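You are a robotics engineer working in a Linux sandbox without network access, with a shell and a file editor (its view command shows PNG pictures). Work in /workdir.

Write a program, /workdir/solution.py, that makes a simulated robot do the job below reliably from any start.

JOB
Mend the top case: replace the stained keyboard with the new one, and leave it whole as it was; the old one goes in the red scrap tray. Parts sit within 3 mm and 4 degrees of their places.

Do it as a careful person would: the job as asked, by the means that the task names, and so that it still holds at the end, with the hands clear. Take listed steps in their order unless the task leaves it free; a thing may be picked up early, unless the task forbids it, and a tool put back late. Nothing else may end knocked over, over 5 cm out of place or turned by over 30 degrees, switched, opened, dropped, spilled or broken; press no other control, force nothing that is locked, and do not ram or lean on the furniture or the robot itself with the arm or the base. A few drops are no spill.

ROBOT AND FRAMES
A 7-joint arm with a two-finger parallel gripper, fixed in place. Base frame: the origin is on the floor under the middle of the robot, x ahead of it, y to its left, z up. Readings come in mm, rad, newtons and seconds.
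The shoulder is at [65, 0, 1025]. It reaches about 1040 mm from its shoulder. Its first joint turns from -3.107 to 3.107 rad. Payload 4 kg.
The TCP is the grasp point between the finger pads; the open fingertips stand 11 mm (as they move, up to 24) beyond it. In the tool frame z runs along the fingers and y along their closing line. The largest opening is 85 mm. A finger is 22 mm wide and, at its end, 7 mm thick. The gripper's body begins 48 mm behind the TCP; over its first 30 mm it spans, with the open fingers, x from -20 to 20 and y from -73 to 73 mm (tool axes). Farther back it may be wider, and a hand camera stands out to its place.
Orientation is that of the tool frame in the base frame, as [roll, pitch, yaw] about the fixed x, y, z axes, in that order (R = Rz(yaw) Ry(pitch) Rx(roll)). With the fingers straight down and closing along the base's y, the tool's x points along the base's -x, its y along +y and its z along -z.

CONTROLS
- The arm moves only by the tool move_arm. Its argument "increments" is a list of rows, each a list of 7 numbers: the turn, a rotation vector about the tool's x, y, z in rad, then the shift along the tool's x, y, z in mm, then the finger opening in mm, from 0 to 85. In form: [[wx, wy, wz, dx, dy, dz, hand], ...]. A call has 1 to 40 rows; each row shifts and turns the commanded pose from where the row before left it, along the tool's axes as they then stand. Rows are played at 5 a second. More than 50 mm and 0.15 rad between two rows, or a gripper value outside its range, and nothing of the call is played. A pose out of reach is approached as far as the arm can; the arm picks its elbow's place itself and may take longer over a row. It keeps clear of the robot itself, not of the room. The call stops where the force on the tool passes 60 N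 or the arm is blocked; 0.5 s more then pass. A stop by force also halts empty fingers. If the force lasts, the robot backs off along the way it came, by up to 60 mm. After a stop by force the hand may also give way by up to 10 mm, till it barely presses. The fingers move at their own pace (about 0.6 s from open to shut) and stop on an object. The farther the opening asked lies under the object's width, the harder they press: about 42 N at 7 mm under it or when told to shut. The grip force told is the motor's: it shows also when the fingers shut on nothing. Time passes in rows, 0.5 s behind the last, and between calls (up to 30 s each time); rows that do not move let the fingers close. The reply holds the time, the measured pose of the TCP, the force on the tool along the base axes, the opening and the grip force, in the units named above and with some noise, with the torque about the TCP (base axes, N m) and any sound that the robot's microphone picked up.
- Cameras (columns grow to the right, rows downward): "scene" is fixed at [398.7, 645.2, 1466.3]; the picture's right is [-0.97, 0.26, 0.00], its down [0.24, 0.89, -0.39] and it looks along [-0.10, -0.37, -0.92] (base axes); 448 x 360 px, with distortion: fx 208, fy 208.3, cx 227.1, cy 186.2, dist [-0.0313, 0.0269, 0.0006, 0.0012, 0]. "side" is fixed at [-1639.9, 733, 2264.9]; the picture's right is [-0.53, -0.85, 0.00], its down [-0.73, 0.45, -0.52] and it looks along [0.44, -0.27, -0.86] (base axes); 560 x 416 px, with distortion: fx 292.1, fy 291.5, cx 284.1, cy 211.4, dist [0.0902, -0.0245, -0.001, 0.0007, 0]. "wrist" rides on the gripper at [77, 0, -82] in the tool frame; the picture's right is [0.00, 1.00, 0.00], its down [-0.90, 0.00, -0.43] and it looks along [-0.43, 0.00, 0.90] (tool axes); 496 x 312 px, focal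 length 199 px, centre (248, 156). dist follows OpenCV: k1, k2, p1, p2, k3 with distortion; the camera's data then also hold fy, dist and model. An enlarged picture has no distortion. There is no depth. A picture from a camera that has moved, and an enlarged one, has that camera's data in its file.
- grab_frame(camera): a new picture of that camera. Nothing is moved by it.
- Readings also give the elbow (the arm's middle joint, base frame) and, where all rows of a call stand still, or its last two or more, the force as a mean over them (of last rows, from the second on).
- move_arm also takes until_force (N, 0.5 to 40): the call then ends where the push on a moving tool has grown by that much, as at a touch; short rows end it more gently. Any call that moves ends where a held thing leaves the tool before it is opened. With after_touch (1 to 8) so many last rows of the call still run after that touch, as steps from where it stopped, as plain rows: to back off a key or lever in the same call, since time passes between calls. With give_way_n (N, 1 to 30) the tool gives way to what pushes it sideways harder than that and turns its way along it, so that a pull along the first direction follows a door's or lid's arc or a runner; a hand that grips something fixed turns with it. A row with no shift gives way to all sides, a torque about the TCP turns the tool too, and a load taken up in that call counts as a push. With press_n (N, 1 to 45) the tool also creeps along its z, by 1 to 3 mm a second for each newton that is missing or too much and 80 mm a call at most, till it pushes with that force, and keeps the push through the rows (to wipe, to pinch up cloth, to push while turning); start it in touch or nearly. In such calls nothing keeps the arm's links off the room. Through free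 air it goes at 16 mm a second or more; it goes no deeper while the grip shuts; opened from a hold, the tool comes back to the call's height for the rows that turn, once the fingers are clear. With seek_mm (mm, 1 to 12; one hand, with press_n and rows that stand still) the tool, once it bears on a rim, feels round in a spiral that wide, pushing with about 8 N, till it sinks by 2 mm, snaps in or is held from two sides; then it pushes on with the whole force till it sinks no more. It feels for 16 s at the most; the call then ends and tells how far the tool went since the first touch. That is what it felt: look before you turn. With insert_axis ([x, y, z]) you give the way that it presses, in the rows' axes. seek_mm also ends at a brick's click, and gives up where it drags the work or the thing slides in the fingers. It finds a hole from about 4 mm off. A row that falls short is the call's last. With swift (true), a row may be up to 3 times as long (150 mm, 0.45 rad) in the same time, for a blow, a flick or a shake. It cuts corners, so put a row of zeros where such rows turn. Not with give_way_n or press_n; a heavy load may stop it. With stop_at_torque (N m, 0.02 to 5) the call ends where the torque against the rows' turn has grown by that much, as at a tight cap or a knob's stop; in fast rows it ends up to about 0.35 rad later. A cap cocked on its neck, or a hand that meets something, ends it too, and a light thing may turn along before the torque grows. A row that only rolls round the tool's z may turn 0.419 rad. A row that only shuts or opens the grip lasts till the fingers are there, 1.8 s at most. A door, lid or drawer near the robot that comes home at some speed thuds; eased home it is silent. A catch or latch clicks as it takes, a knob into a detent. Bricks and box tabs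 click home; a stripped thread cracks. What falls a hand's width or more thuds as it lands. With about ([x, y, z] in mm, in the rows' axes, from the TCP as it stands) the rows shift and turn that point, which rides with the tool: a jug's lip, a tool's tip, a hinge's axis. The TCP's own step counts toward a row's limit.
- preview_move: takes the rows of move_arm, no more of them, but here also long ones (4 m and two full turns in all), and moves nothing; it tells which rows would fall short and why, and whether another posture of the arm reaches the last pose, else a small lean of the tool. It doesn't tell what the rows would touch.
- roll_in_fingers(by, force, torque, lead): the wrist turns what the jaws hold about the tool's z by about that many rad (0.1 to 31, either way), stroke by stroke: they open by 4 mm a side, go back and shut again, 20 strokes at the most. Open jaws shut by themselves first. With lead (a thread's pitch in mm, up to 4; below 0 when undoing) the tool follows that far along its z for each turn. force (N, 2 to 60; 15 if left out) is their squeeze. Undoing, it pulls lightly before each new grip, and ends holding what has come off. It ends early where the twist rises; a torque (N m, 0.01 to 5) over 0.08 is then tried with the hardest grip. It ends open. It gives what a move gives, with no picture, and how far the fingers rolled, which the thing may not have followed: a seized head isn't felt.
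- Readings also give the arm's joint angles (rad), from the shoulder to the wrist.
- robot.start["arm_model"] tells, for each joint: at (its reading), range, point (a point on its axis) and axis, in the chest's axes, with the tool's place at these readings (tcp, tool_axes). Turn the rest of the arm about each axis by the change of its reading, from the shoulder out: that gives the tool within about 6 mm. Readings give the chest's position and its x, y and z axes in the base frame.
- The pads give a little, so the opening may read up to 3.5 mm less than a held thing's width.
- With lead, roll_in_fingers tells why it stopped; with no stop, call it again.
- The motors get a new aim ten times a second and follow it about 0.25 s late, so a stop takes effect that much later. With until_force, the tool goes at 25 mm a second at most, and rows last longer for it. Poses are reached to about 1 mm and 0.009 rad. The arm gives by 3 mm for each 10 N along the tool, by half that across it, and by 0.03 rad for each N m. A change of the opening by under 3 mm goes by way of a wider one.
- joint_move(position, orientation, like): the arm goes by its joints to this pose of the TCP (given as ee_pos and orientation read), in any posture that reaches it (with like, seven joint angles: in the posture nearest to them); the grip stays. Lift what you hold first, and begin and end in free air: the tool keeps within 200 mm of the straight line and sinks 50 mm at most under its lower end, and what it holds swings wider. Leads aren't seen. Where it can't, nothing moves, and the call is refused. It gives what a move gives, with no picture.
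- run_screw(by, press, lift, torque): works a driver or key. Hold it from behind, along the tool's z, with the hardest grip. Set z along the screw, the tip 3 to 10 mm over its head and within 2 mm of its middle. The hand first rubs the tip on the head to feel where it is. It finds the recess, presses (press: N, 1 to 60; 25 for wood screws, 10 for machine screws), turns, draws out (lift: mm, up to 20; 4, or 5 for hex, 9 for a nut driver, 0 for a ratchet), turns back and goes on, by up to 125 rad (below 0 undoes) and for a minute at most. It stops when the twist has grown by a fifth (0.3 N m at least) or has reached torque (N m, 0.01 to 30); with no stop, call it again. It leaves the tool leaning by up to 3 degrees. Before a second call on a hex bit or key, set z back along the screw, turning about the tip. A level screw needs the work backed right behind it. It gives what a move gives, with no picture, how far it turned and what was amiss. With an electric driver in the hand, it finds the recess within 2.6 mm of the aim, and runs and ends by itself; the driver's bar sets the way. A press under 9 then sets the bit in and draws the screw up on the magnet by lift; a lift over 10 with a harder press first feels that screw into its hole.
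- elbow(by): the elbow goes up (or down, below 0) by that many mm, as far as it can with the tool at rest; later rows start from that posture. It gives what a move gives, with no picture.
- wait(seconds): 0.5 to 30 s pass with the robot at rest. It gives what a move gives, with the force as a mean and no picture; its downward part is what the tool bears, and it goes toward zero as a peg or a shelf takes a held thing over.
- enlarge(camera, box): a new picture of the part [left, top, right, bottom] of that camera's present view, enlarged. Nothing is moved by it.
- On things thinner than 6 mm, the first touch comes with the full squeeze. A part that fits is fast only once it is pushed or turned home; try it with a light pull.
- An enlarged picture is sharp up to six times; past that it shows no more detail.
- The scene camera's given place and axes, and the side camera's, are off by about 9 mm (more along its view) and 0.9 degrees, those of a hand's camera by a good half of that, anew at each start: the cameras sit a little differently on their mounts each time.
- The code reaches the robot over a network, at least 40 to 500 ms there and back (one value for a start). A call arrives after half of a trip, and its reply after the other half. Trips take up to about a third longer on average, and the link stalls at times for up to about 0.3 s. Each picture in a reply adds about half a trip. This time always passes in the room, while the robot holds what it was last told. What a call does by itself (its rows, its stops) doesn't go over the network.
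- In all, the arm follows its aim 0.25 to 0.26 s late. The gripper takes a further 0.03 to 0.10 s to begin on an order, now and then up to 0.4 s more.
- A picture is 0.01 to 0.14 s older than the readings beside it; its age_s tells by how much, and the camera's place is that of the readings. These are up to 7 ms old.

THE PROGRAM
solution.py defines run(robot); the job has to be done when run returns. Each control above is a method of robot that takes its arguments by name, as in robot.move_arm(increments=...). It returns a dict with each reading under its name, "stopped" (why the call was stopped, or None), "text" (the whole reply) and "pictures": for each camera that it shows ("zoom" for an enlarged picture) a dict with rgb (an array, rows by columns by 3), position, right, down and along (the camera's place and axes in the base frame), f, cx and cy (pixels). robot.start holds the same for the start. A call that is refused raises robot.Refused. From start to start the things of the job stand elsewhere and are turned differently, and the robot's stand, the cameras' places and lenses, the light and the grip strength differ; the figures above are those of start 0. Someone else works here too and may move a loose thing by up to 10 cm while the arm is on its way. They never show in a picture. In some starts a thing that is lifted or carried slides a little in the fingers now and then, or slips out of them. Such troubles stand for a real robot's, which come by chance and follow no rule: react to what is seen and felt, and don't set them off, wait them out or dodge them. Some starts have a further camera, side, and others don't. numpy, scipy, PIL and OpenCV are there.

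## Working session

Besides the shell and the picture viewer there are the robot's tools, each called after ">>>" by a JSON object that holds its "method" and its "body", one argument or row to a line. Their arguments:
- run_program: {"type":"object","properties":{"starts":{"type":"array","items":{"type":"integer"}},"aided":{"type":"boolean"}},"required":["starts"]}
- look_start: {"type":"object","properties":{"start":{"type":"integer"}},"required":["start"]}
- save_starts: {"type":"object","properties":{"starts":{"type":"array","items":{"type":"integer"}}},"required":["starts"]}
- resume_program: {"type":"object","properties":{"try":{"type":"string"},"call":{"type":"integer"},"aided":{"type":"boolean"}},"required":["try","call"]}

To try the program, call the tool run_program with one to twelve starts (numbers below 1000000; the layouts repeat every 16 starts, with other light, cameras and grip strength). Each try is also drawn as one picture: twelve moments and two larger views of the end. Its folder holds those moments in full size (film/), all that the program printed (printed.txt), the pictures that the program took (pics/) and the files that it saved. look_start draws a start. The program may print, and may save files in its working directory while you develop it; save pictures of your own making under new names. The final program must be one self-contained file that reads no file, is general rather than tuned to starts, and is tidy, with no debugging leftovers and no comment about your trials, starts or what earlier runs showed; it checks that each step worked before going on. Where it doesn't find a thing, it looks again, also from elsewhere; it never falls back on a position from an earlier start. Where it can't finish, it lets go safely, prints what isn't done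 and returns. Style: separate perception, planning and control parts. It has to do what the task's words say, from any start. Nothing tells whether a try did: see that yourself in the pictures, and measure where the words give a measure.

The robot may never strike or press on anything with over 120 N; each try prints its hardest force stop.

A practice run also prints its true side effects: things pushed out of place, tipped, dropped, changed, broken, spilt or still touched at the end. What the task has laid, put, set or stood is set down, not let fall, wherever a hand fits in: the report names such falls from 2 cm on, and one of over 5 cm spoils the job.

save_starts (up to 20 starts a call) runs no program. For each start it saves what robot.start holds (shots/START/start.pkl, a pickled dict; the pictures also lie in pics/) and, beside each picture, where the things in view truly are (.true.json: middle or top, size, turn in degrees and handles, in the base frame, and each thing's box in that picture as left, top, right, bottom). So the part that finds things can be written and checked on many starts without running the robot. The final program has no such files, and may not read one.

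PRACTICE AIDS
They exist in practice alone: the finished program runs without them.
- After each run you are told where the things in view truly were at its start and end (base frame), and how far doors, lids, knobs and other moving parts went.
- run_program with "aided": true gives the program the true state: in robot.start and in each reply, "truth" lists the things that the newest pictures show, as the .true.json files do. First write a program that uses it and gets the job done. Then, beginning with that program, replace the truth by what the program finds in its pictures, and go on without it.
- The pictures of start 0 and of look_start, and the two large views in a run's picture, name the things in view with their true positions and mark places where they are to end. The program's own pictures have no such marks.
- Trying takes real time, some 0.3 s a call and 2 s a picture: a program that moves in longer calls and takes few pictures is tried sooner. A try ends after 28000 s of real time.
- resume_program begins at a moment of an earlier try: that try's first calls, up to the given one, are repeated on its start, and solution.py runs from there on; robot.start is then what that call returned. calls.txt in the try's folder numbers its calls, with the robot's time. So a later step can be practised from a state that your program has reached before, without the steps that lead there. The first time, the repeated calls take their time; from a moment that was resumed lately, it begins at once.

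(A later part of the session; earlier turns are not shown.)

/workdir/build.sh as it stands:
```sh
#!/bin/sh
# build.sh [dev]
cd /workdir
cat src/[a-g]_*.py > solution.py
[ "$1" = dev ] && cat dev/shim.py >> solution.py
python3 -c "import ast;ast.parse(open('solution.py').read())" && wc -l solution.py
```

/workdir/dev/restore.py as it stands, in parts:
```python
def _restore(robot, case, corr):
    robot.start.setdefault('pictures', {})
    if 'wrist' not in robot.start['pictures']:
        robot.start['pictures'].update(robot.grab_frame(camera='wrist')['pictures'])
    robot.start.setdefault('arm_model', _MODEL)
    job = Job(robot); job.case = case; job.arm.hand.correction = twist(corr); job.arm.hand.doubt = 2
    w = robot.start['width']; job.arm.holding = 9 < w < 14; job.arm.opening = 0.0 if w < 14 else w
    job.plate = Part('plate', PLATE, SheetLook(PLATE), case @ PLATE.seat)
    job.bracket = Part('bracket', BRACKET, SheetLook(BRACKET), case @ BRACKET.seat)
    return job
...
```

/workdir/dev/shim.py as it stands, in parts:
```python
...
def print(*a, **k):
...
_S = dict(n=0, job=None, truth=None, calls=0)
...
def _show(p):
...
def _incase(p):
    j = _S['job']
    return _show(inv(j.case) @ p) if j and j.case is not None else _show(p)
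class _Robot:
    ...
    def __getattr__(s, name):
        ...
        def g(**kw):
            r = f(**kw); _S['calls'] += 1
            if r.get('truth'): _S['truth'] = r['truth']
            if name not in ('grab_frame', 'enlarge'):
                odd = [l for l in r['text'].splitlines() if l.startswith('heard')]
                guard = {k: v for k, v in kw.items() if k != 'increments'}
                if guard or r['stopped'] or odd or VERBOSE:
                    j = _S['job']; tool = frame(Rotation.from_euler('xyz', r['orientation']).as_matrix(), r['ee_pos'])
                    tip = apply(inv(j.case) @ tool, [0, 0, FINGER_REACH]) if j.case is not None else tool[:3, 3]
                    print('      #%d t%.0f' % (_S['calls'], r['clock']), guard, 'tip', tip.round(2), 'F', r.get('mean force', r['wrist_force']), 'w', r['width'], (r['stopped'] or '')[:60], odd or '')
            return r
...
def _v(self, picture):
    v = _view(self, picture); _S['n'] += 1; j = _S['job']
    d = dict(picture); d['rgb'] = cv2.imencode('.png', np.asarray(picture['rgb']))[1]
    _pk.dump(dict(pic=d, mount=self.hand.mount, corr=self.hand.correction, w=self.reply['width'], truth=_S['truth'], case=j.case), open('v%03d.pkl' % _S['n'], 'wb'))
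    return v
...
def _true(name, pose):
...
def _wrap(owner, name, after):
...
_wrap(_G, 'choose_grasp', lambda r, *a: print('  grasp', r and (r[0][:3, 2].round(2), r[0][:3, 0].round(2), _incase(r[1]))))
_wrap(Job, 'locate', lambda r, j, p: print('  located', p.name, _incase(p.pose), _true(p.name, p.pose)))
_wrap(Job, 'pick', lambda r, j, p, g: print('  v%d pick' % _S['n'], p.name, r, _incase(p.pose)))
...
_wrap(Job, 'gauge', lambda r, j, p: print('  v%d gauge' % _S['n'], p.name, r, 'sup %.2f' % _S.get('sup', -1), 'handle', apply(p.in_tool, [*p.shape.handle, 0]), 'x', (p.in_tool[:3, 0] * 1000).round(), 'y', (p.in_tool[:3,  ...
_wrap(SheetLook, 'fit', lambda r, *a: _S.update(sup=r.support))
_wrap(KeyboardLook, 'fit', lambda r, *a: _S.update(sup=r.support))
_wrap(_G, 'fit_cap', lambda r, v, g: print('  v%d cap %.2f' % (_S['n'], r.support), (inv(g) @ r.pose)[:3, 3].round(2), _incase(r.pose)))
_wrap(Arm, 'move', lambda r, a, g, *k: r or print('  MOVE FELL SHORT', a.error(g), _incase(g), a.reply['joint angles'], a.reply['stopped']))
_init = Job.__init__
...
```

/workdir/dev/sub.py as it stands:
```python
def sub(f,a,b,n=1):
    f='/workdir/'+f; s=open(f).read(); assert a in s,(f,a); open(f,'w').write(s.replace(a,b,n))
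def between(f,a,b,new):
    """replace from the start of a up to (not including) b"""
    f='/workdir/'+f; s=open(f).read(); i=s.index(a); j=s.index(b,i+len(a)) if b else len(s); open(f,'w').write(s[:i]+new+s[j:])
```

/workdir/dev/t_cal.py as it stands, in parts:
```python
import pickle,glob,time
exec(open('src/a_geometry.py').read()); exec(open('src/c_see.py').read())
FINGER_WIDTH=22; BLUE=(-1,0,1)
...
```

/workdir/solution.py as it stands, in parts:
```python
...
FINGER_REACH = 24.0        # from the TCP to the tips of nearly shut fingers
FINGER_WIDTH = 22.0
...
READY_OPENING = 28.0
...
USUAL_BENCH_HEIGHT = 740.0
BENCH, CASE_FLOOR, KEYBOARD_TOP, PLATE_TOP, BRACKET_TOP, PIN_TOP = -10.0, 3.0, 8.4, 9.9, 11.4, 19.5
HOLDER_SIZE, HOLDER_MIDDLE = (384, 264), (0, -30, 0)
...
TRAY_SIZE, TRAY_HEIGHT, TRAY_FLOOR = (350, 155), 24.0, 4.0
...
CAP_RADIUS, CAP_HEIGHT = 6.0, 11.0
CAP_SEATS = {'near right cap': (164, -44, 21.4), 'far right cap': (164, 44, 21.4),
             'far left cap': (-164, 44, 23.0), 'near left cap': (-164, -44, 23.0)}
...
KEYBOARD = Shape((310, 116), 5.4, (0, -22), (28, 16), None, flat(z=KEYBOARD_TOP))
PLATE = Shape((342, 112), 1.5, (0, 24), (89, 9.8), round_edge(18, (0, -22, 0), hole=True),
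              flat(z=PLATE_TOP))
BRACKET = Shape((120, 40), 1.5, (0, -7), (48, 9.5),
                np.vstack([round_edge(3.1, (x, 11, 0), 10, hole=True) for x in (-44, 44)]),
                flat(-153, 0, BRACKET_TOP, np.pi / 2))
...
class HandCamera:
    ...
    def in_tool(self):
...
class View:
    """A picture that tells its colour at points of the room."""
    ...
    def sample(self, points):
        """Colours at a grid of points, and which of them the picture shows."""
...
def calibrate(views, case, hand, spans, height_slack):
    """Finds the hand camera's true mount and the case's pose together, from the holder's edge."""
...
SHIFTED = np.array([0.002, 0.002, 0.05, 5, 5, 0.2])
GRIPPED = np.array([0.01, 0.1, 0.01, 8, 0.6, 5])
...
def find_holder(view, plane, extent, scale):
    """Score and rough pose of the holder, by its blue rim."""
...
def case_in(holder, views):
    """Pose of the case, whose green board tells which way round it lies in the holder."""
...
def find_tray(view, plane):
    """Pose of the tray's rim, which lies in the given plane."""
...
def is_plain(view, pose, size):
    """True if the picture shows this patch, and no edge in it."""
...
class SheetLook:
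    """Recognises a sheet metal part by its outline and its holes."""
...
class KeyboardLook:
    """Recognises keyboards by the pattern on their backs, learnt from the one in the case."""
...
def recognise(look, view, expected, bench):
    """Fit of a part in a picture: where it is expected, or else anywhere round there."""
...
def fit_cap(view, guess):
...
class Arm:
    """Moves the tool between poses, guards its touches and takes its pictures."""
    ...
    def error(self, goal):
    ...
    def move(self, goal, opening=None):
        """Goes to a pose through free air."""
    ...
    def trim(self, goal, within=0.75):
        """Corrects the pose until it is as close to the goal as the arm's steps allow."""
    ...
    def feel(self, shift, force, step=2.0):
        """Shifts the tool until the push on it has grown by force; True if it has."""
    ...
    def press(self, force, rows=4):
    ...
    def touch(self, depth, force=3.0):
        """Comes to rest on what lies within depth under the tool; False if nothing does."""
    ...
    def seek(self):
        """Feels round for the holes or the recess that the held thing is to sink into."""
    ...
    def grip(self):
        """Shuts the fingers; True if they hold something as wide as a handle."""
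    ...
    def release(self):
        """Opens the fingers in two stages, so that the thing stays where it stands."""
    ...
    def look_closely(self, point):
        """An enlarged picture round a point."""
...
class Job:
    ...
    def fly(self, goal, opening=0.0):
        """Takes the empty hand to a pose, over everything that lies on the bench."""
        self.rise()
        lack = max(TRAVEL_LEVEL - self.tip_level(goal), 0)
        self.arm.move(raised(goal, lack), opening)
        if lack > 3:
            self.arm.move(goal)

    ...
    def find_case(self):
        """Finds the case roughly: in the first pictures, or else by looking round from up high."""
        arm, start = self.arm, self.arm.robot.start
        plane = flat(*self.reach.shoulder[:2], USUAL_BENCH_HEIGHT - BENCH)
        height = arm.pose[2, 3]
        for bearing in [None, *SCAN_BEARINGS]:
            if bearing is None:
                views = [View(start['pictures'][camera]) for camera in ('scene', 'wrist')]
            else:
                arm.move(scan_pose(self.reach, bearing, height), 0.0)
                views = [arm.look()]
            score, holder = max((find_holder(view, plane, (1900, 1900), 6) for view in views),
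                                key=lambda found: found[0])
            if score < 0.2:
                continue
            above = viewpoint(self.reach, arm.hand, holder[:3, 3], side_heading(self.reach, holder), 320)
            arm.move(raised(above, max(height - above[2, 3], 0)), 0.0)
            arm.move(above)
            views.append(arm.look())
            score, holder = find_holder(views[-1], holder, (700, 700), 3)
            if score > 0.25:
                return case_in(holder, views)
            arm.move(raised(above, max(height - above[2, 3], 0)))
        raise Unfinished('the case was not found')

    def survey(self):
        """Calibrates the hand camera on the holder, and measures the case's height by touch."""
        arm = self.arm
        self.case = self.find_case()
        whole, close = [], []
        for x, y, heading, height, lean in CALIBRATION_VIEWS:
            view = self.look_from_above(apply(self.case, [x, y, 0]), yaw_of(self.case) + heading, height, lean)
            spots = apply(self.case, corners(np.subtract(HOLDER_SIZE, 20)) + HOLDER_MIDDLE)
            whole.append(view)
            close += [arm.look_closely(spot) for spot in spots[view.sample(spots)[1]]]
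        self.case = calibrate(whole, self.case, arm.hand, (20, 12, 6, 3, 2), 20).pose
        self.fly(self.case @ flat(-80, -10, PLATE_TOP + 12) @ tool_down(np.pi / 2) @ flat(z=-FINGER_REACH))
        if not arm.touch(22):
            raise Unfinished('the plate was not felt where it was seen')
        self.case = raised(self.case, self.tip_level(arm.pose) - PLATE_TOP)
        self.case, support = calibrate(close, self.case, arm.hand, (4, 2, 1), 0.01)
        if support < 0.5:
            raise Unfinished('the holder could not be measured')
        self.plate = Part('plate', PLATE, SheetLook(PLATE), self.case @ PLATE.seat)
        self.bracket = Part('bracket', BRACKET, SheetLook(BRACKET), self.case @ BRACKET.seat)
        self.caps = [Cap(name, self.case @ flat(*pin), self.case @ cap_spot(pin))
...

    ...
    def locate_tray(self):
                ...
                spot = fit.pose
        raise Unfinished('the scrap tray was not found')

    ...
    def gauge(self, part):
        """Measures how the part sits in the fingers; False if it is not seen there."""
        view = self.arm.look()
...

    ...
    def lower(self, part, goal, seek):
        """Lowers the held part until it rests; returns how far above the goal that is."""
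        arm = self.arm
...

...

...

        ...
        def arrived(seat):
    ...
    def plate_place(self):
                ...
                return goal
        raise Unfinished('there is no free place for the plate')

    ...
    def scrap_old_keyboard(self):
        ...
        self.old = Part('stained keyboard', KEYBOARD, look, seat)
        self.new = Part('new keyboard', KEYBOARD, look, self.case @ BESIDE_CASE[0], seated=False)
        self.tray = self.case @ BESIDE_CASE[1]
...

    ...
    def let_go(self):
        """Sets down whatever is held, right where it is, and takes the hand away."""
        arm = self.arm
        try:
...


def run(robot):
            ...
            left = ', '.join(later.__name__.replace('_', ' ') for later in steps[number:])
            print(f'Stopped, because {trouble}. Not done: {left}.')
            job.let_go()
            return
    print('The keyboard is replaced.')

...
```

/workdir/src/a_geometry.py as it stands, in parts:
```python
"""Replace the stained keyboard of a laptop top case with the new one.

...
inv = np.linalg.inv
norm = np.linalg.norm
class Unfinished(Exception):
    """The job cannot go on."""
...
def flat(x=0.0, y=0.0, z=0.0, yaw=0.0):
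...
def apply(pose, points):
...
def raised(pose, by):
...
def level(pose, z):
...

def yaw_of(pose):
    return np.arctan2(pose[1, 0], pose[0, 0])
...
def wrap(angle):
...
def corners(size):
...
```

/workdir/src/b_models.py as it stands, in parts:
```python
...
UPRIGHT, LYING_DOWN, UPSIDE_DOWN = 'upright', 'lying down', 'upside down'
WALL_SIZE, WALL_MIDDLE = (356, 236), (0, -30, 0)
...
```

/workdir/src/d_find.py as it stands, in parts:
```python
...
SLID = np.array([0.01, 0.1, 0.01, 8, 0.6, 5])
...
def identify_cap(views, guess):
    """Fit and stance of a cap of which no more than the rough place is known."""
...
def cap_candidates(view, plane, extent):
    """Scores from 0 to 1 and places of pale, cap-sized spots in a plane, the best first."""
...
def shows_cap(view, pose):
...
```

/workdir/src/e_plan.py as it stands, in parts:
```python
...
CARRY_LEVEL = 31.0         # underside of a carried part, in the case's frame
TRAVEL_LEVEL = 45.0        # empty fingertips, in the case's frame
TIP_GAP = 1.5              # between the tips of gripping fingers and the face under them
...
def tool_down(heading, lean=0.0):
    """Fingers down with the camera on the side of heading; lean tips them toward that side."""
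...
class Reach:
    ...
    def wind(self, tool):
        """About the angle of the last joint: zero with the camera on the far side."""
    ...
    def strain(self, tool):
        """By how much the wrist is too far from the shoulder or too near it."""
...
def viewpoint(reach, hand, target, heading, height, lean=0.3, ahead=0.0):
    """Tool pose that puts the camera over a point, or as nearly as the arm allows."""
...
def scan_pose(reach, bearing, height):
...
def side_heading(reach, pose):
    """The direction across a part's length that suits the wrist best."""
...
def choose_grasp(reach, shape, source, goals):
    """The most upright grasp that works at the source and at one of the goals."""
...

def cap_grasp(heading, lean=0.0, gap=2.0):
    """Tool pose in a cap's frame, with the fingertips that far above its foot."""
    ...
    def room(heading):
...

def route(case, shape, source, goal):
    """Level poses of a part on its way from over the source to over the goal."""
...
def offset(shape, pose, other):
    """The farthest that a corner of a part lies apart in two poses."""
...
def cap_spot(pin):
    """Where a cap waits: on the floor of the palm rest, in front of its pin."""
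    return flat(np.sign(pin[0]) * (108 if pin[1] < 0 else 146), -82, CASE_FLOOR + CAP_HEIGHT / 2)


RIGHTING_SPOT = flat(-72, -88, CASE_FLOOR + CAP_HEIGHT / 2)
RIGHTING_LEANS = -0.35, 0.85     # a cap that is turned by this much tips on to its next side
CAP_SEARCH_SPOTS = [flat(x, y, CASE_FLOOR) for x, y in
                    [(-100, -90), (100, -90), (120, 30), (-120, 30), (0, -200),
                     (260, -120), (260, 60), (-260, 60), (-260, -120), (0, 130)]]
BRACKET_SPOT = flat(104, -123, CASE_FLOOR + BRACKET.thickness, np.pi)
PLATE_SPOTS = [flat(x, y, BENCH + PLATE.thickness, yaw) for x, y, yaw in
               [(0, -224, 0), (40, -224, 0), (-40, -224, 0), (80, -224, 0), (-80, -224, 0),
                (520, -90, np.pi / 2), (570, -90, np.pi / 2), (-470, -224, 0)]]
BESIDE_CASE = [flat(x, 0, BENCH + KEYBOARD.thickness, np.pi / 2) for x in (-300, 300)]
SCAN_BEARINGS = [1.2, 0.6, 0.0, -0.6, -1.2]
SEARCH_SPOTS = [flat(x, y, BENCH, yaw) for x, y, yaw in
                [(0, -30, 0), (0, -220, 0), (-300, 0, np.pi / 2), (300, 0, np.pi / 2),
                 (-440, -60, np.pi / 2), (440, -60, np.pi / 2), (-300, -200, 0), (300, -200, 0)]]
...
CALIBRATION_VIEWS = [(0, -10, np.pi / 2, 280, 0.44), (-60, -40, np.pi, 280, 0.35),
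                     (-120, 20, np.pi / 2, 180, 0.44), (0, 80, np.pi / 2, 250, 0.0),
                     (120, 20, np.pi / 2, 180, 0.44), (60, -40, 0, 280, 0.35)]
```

```bash
cd /workdir && cat > src/g_job.py <<'EOF'


# ======================================================================================
# Control: getting about over the bench, and finding things on it
# ======================================================================================

ATTEMPTS = 6


class Bench:
    """Where the case and the tray are, and the ways of the empty hand over them."""

    def __init__(self, arm):
        self.arm, self.reach = arm, arm.reach
        self.case = self.tray = None

    def tip_level(self, tool):
        return apply(inv(self.case) @ tool, [0, 0, FINGER_REACH])[2]

    def rise(self):
        lack = TRAVEL_LEVEL - self.tip_level(self.arm.pose)
        if lack > 3:
            self.arm.move(raised(self.arm.pose, lack))

    def fly(self, goal, opening=0.0):
        """Takes the empty hand to a pose, over everything that lies on the bench."""
        self.rise()
        lack = max(TRAVEL_LEVEL - self.tip_level(goal), 0)
        self.arm.move(raised(goal, lack), opening)
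        if lack > 3:
            self.arm.move(goal)

    def look_from_above(self, point, heading, height, lean=0.3):
        self.fly(viewpoint(self.reach, self.arm.hand, point, heading, height, lean))
        return self.arm.look()

    def overview(self, pose, height=280):
        return self.look_from_above(pose[:3, 3], side_heading(self.reach, pose), height)

    def search_spots(self, expected, spots=SEARCH_SPOTS):
        spots = [self.case @ spot for spot in spots]
        return [expected] + sorted(spots, key=lambda spot: apart(spot, expected))

    def find_case(self):
        """Finds the case roughly: in the first pictures, or else by looking round from up high."""
        arm, start = self.arm, self.arm.robot.start
        plane = flat(*self.reach.shoulder[:2], USUAL_BENCH_HEIGHT - BENCH)
        height = arm.pose[2, 3]
        for bearing in [None, *SCAN_BEARINGS]:
            if bearing is None:
                views = [View(start['pictures'][camera]) for camera in ('scene', 'wrist')]
            else:
                arm.move(scan_pose(self.reach, bearing, height), 0.0)
                views = [arm.look()]
            score, holder = max((find_holder(view, plane, (1900, 1900), 6) for view in views),
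                                key=lambda found: found[0])
            if score < 0.2:
                continue
            heading = side_heading(self.reach, holder)
            above = viewpoint(self.reach, arm.hand, holder[:3, 3], heading, 320)
            aloft = raised(above, max(height - above[2, 3], 0))
            arm.move(aloft, 0.0)
            arm.move(above)
            views.append(arm.look())
            score, holder = find_holder(views[-1], holder, (700, 700), 3)
            if score > 0.25:
                return case_in(holder, views)
            arm.move(aloft)
        raise Unfinished('the case was not found')

    def survey(self):
        """Calibrates the hand camera on the holder, and measures the case's height by touch."""
        arm = self.arm
        self.case = self.find_case()
        spots = apply(self.case, corners(np.subtract(HOLDER_SIZE, 20)) + HOLDER_MIDDLE)
        whole, close = [], []
        for x, y, heading, height, lean in CALIBRATION_VIEWS:
            whole.append(self.look_from_above(apply(self.case, [x, y, 0]),
                                              yaw_of(self.case) + heading, height, lean))
            close += [arm.look_closely(spot) for spot in spots[whole[-1].sample(spots)[1]]]
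        self.case = calibrate(whole, self.case, arm.hand, (20, 12, 6, 3, 2), 20).pose
        self.fly(self.case @ raised(PROBE_SPOT, 12) @ tool_down(0) @ flat(z=-FINGER_REACH))
        if not arm.touch(22):
            raise Unfinished('the plate was not felt where it was seen')
        self.case = raised(self.case, self.tip_level(arm.pose) - PLATE_TOP)
        self.case, support = calibrate(close, self.case, arm.hand, (4, 2, 1), 0.01)
        if support < 0.5:
            raise Unfinished('the holder could not be measured')

    def locate_tray(self):
        rim = self.case[2, 3] + BENCH + TRAY_HEIGHT
        for spot in self.search_spots(self.case @ BESIDE_CASE[1] if self.tray is None else self.tray):
            for _ in range(3):
                fit = find_tray(self.overview(spot, 300), level(spot, rim))
                if fit is None:
                    break
                if fit.support > 0.6 and apart(fit.pose, spot) < 40:
                    self.tray = fit.pose
                    return
                spot = fit.pose
        raise Unfinished('the scrap tray was not found')


# ======================================================================================
# Control: flat parts
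# ======================================================================================

class Part:
    """A flat part: where it was last known to be, and how it is found and moved."""

    def __init__(self, bench, name, shape, look, pose=None):
        self.bench, self.arm = bench, bench.arm
        self.name, self.shape, self.look = name, shape, look
        self.seat = bench.case @ shape.seat
        self.pose, self.seated = (self.seat, True) if pose is None else (pose, False)
        self.in_tool = self.twin = None

    def locate(self):
        """Looks for the part where it is expected, then round about."""
        bench = self.bench
        height = 280 if self.shape.size[0] > 200 else 190
        for spot in bench.search_spots(self.pose):
            for _ in range(3):
                view = bench.overview(spot, height)
                if self.twin:
                    view.left_out.append((self.twin.pose, self.shape.size))
                fit = recognise(self.look, view, spot, bench.case[2, 3] + BENCH)
                if fit.support < 0.45:
                    break
                if fit.support > 0.7 and offset(self.shape, fit.pose, spot) < 30:
                    self.pose = fit.pose
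                    return
                spot = fit.pose
        raise Unfinished(f'the {self.name} was not found')

    def lies_at(self, goal, tolerance):
        self.locate()
        return apart(self.pose, goal) < tolerance and abs(yaw_of(inv(goal) @ self.pose)) < tolerance / 70

    def pick(self, grasp):
        """Grips the part by its handle and lifts it; False if that fails."""
        arm = self.arm
        self.bench.fly(raised(self.pose @ grasp, 35), READY_OPENING)
        if not self.seated:
            fit = self.look.fit([arm.look()], self.pose, SHIFTED, (4, 2, 1.5))
            if fit.support < 0.5:
                return False
            self.pose = fit.pose
        arm.trim(raised(self.pose @ grasp, 24), 1.2)
        if arm.feel([0, 0, -19], 4, 4) or not arm.touch(14):
            return False
        self.pose = raised(self.pose, arm.pose[2, 3] + TIP_GAP - (self.pose @ grasp)[2, 3])
        arm.trim(self.pose @ grasp)
        if not arm.grip():
            return False
        self.in_tool = inv(grasp)
        lift = max(CARRY_LEVEL + self.shape.thickness - (inv(self.bench.case) @ self.pose)[2, 3], 14)
        if arm.feel([0, 0, 12], 15) or arm.feel([0, 0, lift - 12], 15, 4):
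            arm.touch(lift)
            return False
        return True

    def gauge(self):
        """Measures how the part sits in the fingers; False if it is not seen there."""
        view = self.arm.look()
        firm, loose = (self.look.fit([view], view.tool @ self.in_tool, slack, (6, 3, 1.5))
                       for slack in (GRIPPED, SLID))
        has_slid = loose.support > firm.support and offset(self.shape, firm.pose, loose.pose) > 3
        fit = loose if has_slid else firm
        if fit.support > 0.5:
            self.in_tool = inv(view.tool) @ fit.pose
        return fit.support > 0.5

    def carry(self, source, goal):
        for pose in route(self.bench.case, self.shape, source, goal):
            self.gauge()
            self.arm.move(pose @ inv(self.in_tool))

    def lower(self, goal):
        """Lowers the held part until it rests; returns how far above the goal that is."""
        arm = self.arm
        self.gauge()

        def height():
            return (arm.pose @ self.in_tool)[2, 3] - goal[2, 3]

        arm.trim(raised(goal, height()) @ inv(self.in_tool), 1.2)
        if not arm.feel([0, 0, 13 - height()], 4, 3):
            arm.trim(raised(goal, 13) @ inv(self.in_tool))
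            arm.feel([0, 0, -height() - 5], 4)
            if height() > 0.7 and apart(goal, self.seat) < 3:
                arm.seek()
        return height()

    def shift(self, goals):
        """One attempt to lower the part at one of the goals; else it goes back where it was."""
        choice = choose_grasp(self.arm.reach, self.shape, self.pose, goals)
        if choice is None:
            raise Unfinished(f'the {self.name} is out of reach')
        grasp, goal = choice
        if not self.pick(grasp):
            return False
        self.carry(self.pose, goal)
        for _ in range(3):
            height = self.lower(goal)
            if height < 2.5:
                self.pose = goal
                return True
            self.arm.feel([0, 0, 24 - height], 20, 3)
        self.carry(goal, self.pose)
        self.lower(self.pose)
        return False

    def transfer(self, places, arrived):
        """Brings the part to one of the poses that places() gives, until arrived() says so."""
        for _ in range(ATTEMPTS):
            goals = places()
            if not self.seated:
                self.locate()
            try:
                is_down = self.shift(goals)
            except Slipped:
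                print(f'The {self.name} has slipped out of the fingers.')
                self.pose, is_down = raised(self.arm.pose @ self.in_tool, -20), False
            self.arm.release()
            self.seated = False
            if is_down and arrived():
                return
        raise Unfinished(f'the {self.name} could not be put in its place')

    def park(self, goal):
        self.transfer(lambda: [goal], lambda: self.lies_at(goal, 8))

    def is_seated(self):
        """With the open fingers astride the handle: feels the height, then sees the place."""
        if self.arm.feel([0, 0, 4], 10) or not self.arm.touch(10):
            return False
        height = self.bench.tip_level(self.arm.pose) - self.shape.seat[2, 3]
        return height < 1 and self.lies_at(self.seat, 2.5)

    def fit(self):
        self.transfer(lambda: [self.seat], self.is_seated)
        self.pose, self.seated = self.seat, True


# ======================================================================================
# Control: caps
# ======================================================================================

class Cap:
    """A cap: where it was last known to be, and how it is found and moved."""

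    def __init__(self, bench, name, family):
        self.bench, self.arm = bench, bench.arm
        self.name, self.family = name, family
        self.seat = bench.case @ flat(*CAP_SEATS[name], np.pi / 2)
        self.spot = bench.case @ cap_spot(CAP_SEATS[name])
        self.pose, self.stance, self.seated = self.seat, UPRIGHT, True
        self.in_tool = None

    def neighbours(self):
        return [other.pose for other in self.family if other is not self]

    def examine(self, guess):
        """Looks closely from two sides; if a cap is there, it is taken to be this one."""
        views = [self.arm.look_closely(guess[:3, 3])]
        fit, stance = identify_cap(views, guess)
        if fit.support < 0.55:
            return False
        above = flat(*fit.pose[:3, 3], yaw_of(self.seat)) @ cap_grasp()
        self.bench.fly(raised(above, 45), READY_OPENING)
        views.append(self.arm.look_closely(fit.pose[:3, 3]))
        fit, stance = identify_cap(views, fit.pose)
        if fit.support < 0.55:
            return False
        self.pose, self.stance = fit.pose, stance
        return True

    def locate(self):
        """Looks for the cap where it was last known to be, then all over the case and round it."""
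        bench = self.bench
        for spot in bench.search_spots(self.pose, CAP_SEARCH_SPOTS):
            plane = flat(*spot[:2, 3], bench.case[2, 3] + CASE_FLOOR + CAP_HEIGHT, yaw_of(bench.case))
            view = bench.look_from_above(plane[:3, 3], yaw_of(self.seat), 170)
            post = self.arm.pose
            guesses = [guess for _, guess in cap_candidates(view, plane, (260, 180))
                       if all(apart(guess, other) > 9 for other in self.neighbours())]
            for guess in guesses[:5]:
                if self.arm.error(post)[0] > 5:
                    bench.fly(post)
                if self.examine(raised(guess, -CAP_HEIGHT / 2)):
                    return
        raise Unfinished(f'the {self.name} was not found')

    def measure(self, least):
        """Refines the pose from an enlarged picture; False if the cap is not seen there."""
        fit = fit_cap([self.arm.look_closely(self.pose[:3, 3])], self.pose, self.stance)
        if fit.support >= least:
            self.pose = level(fit.pose, self.pose[2, 3])
        return fit.support >= least

    def take(self, lean=0.0):
        """Grips the cap and draws it up; False if that fails."""
        arm = self.arm
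        grasp = cap_grasp(lean, 2 if self.stance == UPRIGHT else 0.6)
        self.bench.fly(raised(self.pose @ grasp, 32), READY_OPENING)
        if self.seated:
            self.measure(0.7)
            self.seat = self.pose
        elif not self.measure(0.35):
            return False
        arm.trim(raised(self.pose @ grasp, 14))
        if not arm.feel([0, 0, -14], 4, 3):
            arm.trim(self.pose @ grasp)
        if arm.pose[2, 3] > (self.pose @ grasp)[2, 3] + 6 or not arm.grip():
            return False
        self.in_tool, self.seated = inv(arm.pose) @ self.pose, False
        self.in_tool[1, 3] = 0
        if arm.feel([0, 0, 14], 35):
            raise Unfinished(f'the {self.name} does not come off')
        return True

    def lower(self, goal):
        """Carries the held cap over the pins and lowers it at the goal until it touches."""
        arm = self.arm
        z = self.bench.case[2, 3] + PIN_TOP + CAP_HEIGHT / 2 + 7
        arm.move(level(self.pose, z) @ inv(self.in_tool))
        arm.move(level(goal, z) @ inv(self.in_tool))
        arm.trim(raised(goal, 12) @ inv(self.in_tool))
        arm.feel([0, 0, -17], 3, 1.5)
        self.pose = goal

    def bring(self, goal):
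        if not self.seated:
            self.pose = roomy_turn(self.bench.case, self.pose, self.stance, self.neighbours())
        if not self.take():
            return False
        self.lower(goal)
        return True

    def tip_over(self):
        """Turns a fallen cap on to its next side, always the same way round and on a free spot."""
        place = righting_place(self.arm.reach, self.bench.case)
        askew = wrap(2 * (yaw_of(self.pose) - yaw_of(place))) / 2 * (self.stance == LYING_DOWN)
        if apart(self.pose, place) > 20 or abs(askew) > 0.5:
            self.bring(place)
            return
        self.pose = flat(*self.pose[:3, 3], yaw_of(place) + askew)
        if self.take(RIGHTING_LEANS[0]):
            self.arm.move(raised(self.pose @ cap_grasp(RIGHTING_LEANS[1], 0), 14))
            self.arm.feel([0, 0, -18], 3, 1.5)

    def press_home(self):
        """Pushes the cap on to its pin; the snap tells that it has caught."""
        arm = self.arm

        def height():
            return (arm.pose @ self.in_tool)[2, 3] - self.seat[2, 3]

        arm.sounds = ''
        if not self.bring(self.seat):
            return
        for goal in (self.seat, self.seat, self.spot):
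            if height() > 4:
                arm.seek()
            if height() < 6:
                arm.press(20, 8)
                arm.press(3)
            if 'snap' in arm.sounds:
                self.seated = True
                return
            arm.feel([0, 0, 14 - height()], 35)
            self.lower(goal)

    def attempt(self, action):
        try:
            action()
        except Slipped:
            print(f'The {self.name} has slipped out of the fingers.')
            self.pose = self.arm.pose @ self.in_tool
        self.arm.release()

    def is_parked(self):
        return self.stance == UPRIGHT and apart(self.pose, self.spot) < 6

    def park(self):
        """Stands the cap upright on its spot, however it lies now, and sees that it is there."""
        for _ in range(2 * ATTEMPTS):
            if self.is_parked():
                return
            self.attempt(self.tip_over if self.stance != UPRIGHT else lambda: self.bring(self.spot))
            self.bench.rise()
            if not (self.is_parked() and self.measure(0.65)):
                self.locate()
        raise Unfinished(f'the {self.name} could not be stood on its spot')

    def fit(self):
        for _ in range(ATTEMPTS):
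            self.attempt(self.press_home)
            if self.seated:
                return
            self.locate()
            self.park()
        raise Unfinished(f'the {self.name} did not snap home')


# ======================================================================================
# The job
# ======================================================================================

class Job:
    def __init__(self, robot):
        self.arm = Arm(robot)
        self.bench = Bench(self.arm)
        self.plate = self.bracket = self.old = self.new = None
        self.caps = []

    def find_the_case(self):
        bench = self.bench
        bench.survey()
        self.plate = Part(bench, 'plate', PLATE, SheetLook(PLATE))
        self.bracket = Part(bench, 'bracket', BRACKET, SheetLook(BRACKET))
        self.caps += [Cap(bench, name, self.caps) for name in CAP_SEATS]

    def tidy(self):
        """Puts back what has left its waiting place on the palm rest, so that it is in no way."""
        bench = self.bench
        waiting = [cap for cap in self.caps if not cap.seated]
        if not waiting:
            return
        view = bench.overview(bench.case @ PALM_REST, 230)
        for cap in waiting:
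            if not shows_cap(view, cap.pose):
                cap.locate()
                cap.park()
        if not self.bracket.seated:
            spot = bench.case @ BRACKET_SPOT
            seen = self.bracket.look.fit([view], spot, SHIFTED, (5, 2.5, 1.5)).support > 0.6
            if not seen and not self.bracket.lies_at(spot, 8):
                self.bracket.park(spot)

    def remove_the_caps(self):
        for cap in self.caps:
            cap.park()
            self.tidy()

    def remove_the_bracket(self):
        self.bracket.park(self.bench.case @ BRACKET_SPOT)

    def remove_the_plate(self):
        for spot in PLATE_SPOTS:
            goal = self.bench.case @ spot
            if (choose_grasp(self.arm.reach, PLATE, self.plate.pose, [goal])
                    and is_plain(self.bench.overview(goal), goal @ flat(y=13), (PLATE.size[0] + 10, 70))):
                self.plate.park(goal)
                return
        raise Unfinished('there is no free place for the plate')

    def tray_places(self):
        self.bench.locate_tray()
        depth = TRAY_FLOOR + KEYBOARD.thickness - TRAY_HEIGHT
        return [self.bench.tray @ flat(z=depth, yaw=yaw) for yaw in (0, np.pi)]

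    def is_scrapped(self):
        places = self.tray_places()
        self.old.locate()
        return min(offset(KEYBOARD, self.old.pose, place) for place in places) < 20

    def scrap_the_old_keyboard(self):
        bench = self.bench
        seat = bench.case @ KEYBOARD.seat
        look = KeyboardLook(bench.overview(seat, 230), seat)
        self.old = Part(bench, 'stained keyboard', KEYBOARD, look)
        self.new = Part(bench, 'new keyboard', KEYBOARD, look, bench.case @ BESIDE_CASE[0])
        self.old.twin, self.new.twin = self.new, self.old
        self.new.locate()
        self.old.transfer(self.tray_places, self.is_scrapped)

    def fit_the_new_keyboard(self):
        self.tidy()
        self.new.fit()

    def refit_the_plate(self):
        self.tidy()
        self.plate.fit()

    def refit_the_bracket(self):
        self.bracket.fit()

    def refit_the_caps(self):
        self.tidy()
        for cap in reversed(self.caps):
            cap.fit()

    def check_the_result(self):
        if not self.is_scrapped():
            self.old.transfer(self.tray_places, self.is_scrapped)
        self.bench.overview(self.bench.case)

    def let_go(self):
        """Sets down whatever is held, right where it is, and takes the hand away."""
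        arm = self.arm
        try:
            if arm.holding:
                arm.feel([0, 0, -90], 4)
        except Slipped:
            pass
        arm.release()
        arm.feel([0, 0, 80], 15, 5)


def run(robot):
    job = Job(robot)
    steps = [job.find_the_case, job.remove_the_caps, job.remove_the_bracket, job.remove_the_plate,
             job.scrap_the_old_keyboard, job.fit_the_new_keyboard, job.refit_the_plate,
             job.refit_the_bracket, job.refit_the_caps, job.check_the_result]
    for number, step in enumerate(steps):
        try:
            step()
        except (Unfinished, Slipped, robot.Refused) as trouble:
            left = ', '.join(later.__name__.replace('_', ' ') for later in steps[number:])
            print(f'Stopped, because {trouble}. Not done: {left}.')
            job.let_go()
            return
    print('The keyboard is replaced.')
EOF
cat > /tmp/e.py <<'EOF'
exec(open('/workdir/dev/sub.py').read())
sub('src/a_geometry.py',"def yaw_of(pose):",'''def apart(pose, other):
    """Distance between two poses as seen from above."""
    return norm(pose[:2, 3] - other[:2, 3])


def yaw_of(pose):''')
between('src/e_plan.py',"def cap_grasp(","def route(",'''def cap_grasp(lean=0.0, gap=2.0):
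    """Tool pose in a cap's frame, with the fingertips gap above its foot."""
    clearance = gap + FINGER_WIDTH / 2 * abs(np.sin(lean))
    return flat(z=clearance - CAP_HEIGHT / 2) @ tool_down(0, lean) @ flat(z=-FINGER_REACH)


def roomy_turn(case, cap, stance, neighbours):
    """A cap's frame, turned to the grasp that leaves the open fingers most room."""
    if stance == LYING_DOWN:
        yaws = [yaw_of(cap), yaw_of(cap) + np.pi]
    else:
        yaws = yaw_of(case) + np.radians(np.arange(0, 181, 30))
    fingers = corners((FINGER_WIDTH, READY_OPENING + 14))

    def merit(pose):
        in_case = inv(case) @ pose
        to_wall = np.divide(WALL_SIZE, 2) - np.abs(apply(in_case, fingers) - WALL_MIDDLE)[:, :2]
        to_caps = [(np.abs(inv(pose) @ other)[:2, 3] - fingers.max(0)[:2]).max() - CAP_RADIUS
                   for other in neighbours]
        return min([2, *to_caps]) + 0.2 * min(to_wall.min(), 0) + 0.1 * in_case[1, 0]

    return max((flat(*cap[:3, 3], yaw) for yaw in yaws), key=merit)


def righting_place(reach, case):
    """Where a fallen cap is turned over, headed the way that suits the arm."""
    return min((case @ RIGHTING_SPOT @ flat(yaw=yaw) for yaw in (0, np.pi)),
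               key=lambda place: sum(reach.strain(tool) + abs(reach.wind(tool))
                                     for tool in (place @ cap_grasp(lean) for lean in RIGHTING_LEANS)))


''')
sub('src/e_plan.py',"-82, CASE_FLOOR + CAP_HEIGHT / 2)","-82, CASE_FLOOR + CAP_HEIGHT / 2, np.pi / 2)")
sub('src/e_plan.py',"RIGHTING_SPOT = ","PROBE_SPOT = flat(-80, -10, PLATE_TOP, np.pi / 2)\nPALM_REST = flat(0, -95, CASE_FLOOR)\nRIGHTING_SPOT = ")
s=open('/workdir/dev/shim.py').read()
s=s.replace("j = _S['job']\n    return _show","j = _S['job'] and _S['job'].bench\n    return _show").replace("j = _S['job']; tool","j = _S['job'].bench; tool").replace("_S['n'] += 1; j = _S['job']","_S['n'] += 1; j = _S['job'].bench")
i=s.index("_wrap(Job, 'locate'"); j=s.index("_wrap(SheetLook")
s=s[:i]+'''_wrap(Part, 'locate', lambda r, p: print('  located', p.name, _incase(p.pose), _true(p.name, p.pose)))
_wrap(Part, 'pick', lambda r, p, g: print('  v%d pick' % _S['n'], p.name, r, _incase(p.pose)))
_wrap(Part, 'is_seated', lambda r, p: print('  seated', p.name, r))
_wrap(Part, 'lower', lambda r, p, g: print('  lower', p.name, '%.2f' % r, _show(inv(g) @ p.arm.pose @ p.in_tool)))
_wrap(Part, 'gauge', lambda r, p: print('  v%d gauge' % _S['n'], p.name, r, 'sup %.2f' % _S.get('sup', -1), 'handle', apply(p.in_tool, [*p.shape.handle, 0]), 'x', (p.in_tool[:3, 0] * 1000).round(), 'y', (p.in_tool[:3, 1] * 1000).round(), _true(p.name, p.arm.pose @ p.in_tool)))
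_wrap(Cap, 'locate', lambda r, p: print('  located', p.name, p.stance, _incase(p.pose), _true('retaining cap', p.pose)))
_wrap(Cap, 'measure', lambda r, p, l: print('  v%d cap' % _S['n'], p.name, r, '%.2f' % _S.get('sup', -1), _incase(p.pose), _true('retaining cap', p.pose)))
_wrap(Cap, 'take', lambda r, p, *a: r or print('  take FAILED', p.name))
_wrap(_G, 'identify_cap', lambda r, v, g: print('  v%d identify %.2f' % (_S['n'], r[0].support), r[1], _incase(r[0].pose), _true('retaining cap', r[0].pose)))
_wrap(_G, 'shows_cap', lambda r, v, p: r or print('  v%d cap NOT SHOWN' % _S['n'], _incase(p), _true('retaining cap', p)))
'''+s[j:]
i=s.index("_wrap(_G, 'fit_cap'"); j=s.index("_wrap(Arm, 'move'")
s=s[:i]+"_wrap(_G, 'fit_cap', lambda r, *a: _S.update(sup=r.support))\n"+s[j:]
open('/workdir/dev/shim.py','w').write(s)
open('/workdir/dev/restore.py','w').write(open('/workdir/dev/restore.py').read().replace("job.case = case;","job.bench.case = case;").replace("Part('plate', PLATE, SheetLook(PLATE), case @ PLATE.seat)","Part(job.bench, 'plate', PLATE, SheetLook(PLATE))").replace("Part('bracket', BRACKET, SheetLook(BRACKET), case @ BRACKET.seat)","Part(job.bench, 'bracket', BRACKET, SheetLook(BRACKET))\n    job.caps += [Cap(job.bench, name, job.caps) for name in CAP_SEATS]"))
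EOF
python3 /tmp/e.py; cat > dev/x5.py <<'EOF'

def _run(robot):
    job = Job(robot); job.find_the_case(); arm, b = job.arm, job.bench
    def guarded(f):
        try: f()
        except Unfinished as e: print('UNFINISHED', e)
    # caps set on the bench, on the plate, on the light bar; then searched for
    for cap, where in zip(job.caps[:3], [flat(150,-190,BENCH+5.5,np.pi/2), flat(100,-10,PLATE_TOP+5.5,np.pi/2), flat(-30,-135,8.5,np.pi/2)]):
        cap.attempt(lambda: cap.bring(b.case @ where))
        print('PUT', cap.name, _show(where))
        cap.pose = cap.pose @ flat(25, 20)
        guarded(cap.locate)
        guarded(cap.park)
    cap = job.caps[3]; cap.park()
    cap.attempt(lambda: cap.bring(righting_place(arm.reach, b.case))); cap.locate()
    print('TIP'); cap.stance = UPSIDE_DOWN; cap.attempt(cap.tip_over)
    guarded(cap.locate); guarded(cap.park)
EOF
./build.sh dev && cat dev/x5.py >> solution.py
```

```text
1562 solution.py
```

>>> {"method": "run_program", "body": {
  "starts": [2,3],
  "aided": true
}}

```text
start 2: the program ran to its end; ended at 530 s after 395 calls; force stops 0; side effects: none; picture: runs/016_start2/film.png
truly, at the start (base frame, mm): new keyboard middle [192.0, 685.0, 751.0], turned -113.0 degrees; backing plate middle [449.0, 506.0, 764.0], turned -45.0 degrees; steel bracket middle [341.0, 614.0, 765.0], turned -45.0 degrees; retaining cap middle [534.0, 359.0, 766.0], turned -45.0 degrees; retaining cap middle [596.0, 421.0, 766.0], turned -45.0 degrees; stained keyboard middle [449.0, 506.0, 764.0], turned -45.0 degrees; red scrap tray top [624.0, 252.0, 744.0], turned -55.0 degrees
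truly, at the end (base frame, mm): new keyboard middle [192.0, 685.0, 751.0], turned -113.0 degrees; backing plate middle [449.0, 506.0, 764.0], turned -45.0 degrees; steel bracket middle [341.0, 614.0, 765.0], turned -45.0 degrees; retaining cap middle [467.0, 372.0, 758.0], turned -45.0 degrees; retaining cap middle [495.0, 345.0, 758.0], turned -45.0 degrees; stained keyboard middle [449.0, 506.0, 764.0], turned -45.0 degrees; red scrap tray top [624.0, 252.0, 744.0], turned -55.0 degrees; red scrap tray middle [624.0, 252.0, 752.0], turned -55.0 degrees; leaflet middle [662.0, 699.0, 873.0], turned -49.0 degrees
truly, parts that move: brown mailer right inner wall turns from 90 (shut) to 0 (open) degrees: 0 at the start, 0 to 0 on the way, 0 at the end
PUT near right cap [ 150.  -190.    -4.5] y90.00 rp[0. 0.]
PUT far right cap [100.  -10.   15.4] y90.00 rp[0. 0.]
PUT far left cap [ -30.  -135.     8.5] y90.00 rp[0. 0.]
TIP
UNFINISHED the near left cap was not found
END clock 525.3 calls 395 views 157 cpu 134

start 3: the program ran to its end; ended at 1017 s after 582 calls; force stops 0; side effects: none; picture: runs/016_start3/film.png
truly, at the start (base frame, mm): new keyboard middle [581.0, 305.0, 751.0], turned -9.0 degrees; backing plate middle [525.0, -10.0, 764.0], turned -90.0 degrees; steel bracket middle [525.0, 143.0, 765.0], turned -90.0 degrees; retaining cap middle [481.0, 154.0, 767.0], turned -90.0 degrees; retaining cap middle [569.0, 154.0, 767.0], turned -90.0 degrees; retaining cap middle [481.0, -174.0, 766.0], turned -90.0 degrees; retaining cap middle [569.0, -174.0, 766.0], turned -90.0 degrees; stained keyboard middle [525.0, -10.0, 764.0], turned -90.0 degrees; red scrap tray top [457.0, -316.0, 744.0], turned -94.0 degrees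; red scrap tray middle [457.0, -316.0, 752.0], turned -94.0 degrees
truly, at the end (base frame, mm): new keyboard middle [581.0, 305.0, 751.0], turned -9.0 degrees; backing plate middle [525.0, -10.0, 764.0], turned -90.0 degrees; steel bracket middle [525.0, 143.0, 765.0], turned -90.0 degrees; retaining cap middle [449.0, 59.0, 759.0], turned -168.0 degrees; retaining cap middle [443.0, 136.0, 758.0], turned -90.0 degrees; retaining cap middle [443.0, -118.0, 758.0], turned -90.0 degrees; retaining cap middle [444.0, -156.0, 758.0], turned -90.0 degrees; stained keyboard middle [525.0, -10.0, 764.0], turned -90.0 degrees; red scrap tray top [457.0, -316.0, 744.0], turned -94.0 degrees; leaflet middle [793.0, -56.0, 873.0], turned -101.0 degrees; red scrap tray middle [457.0, -316.0, 752.0], turned -94.0 degrees
PUT near right cap [ 150.  -190.    -4.5] y90.00 rp[0. 0.]
PUT far right cap [100.  -10.   15.4] y90.00 rp[0. 0.]
PUT far left cap [ -30.  -135.     8.5] y90.00 rp[0. 0.]
TIP
UNFINISHED the near left cap could not be stood on its spot
END clock 1015.7 calls 582 views 137 cpu 122
```

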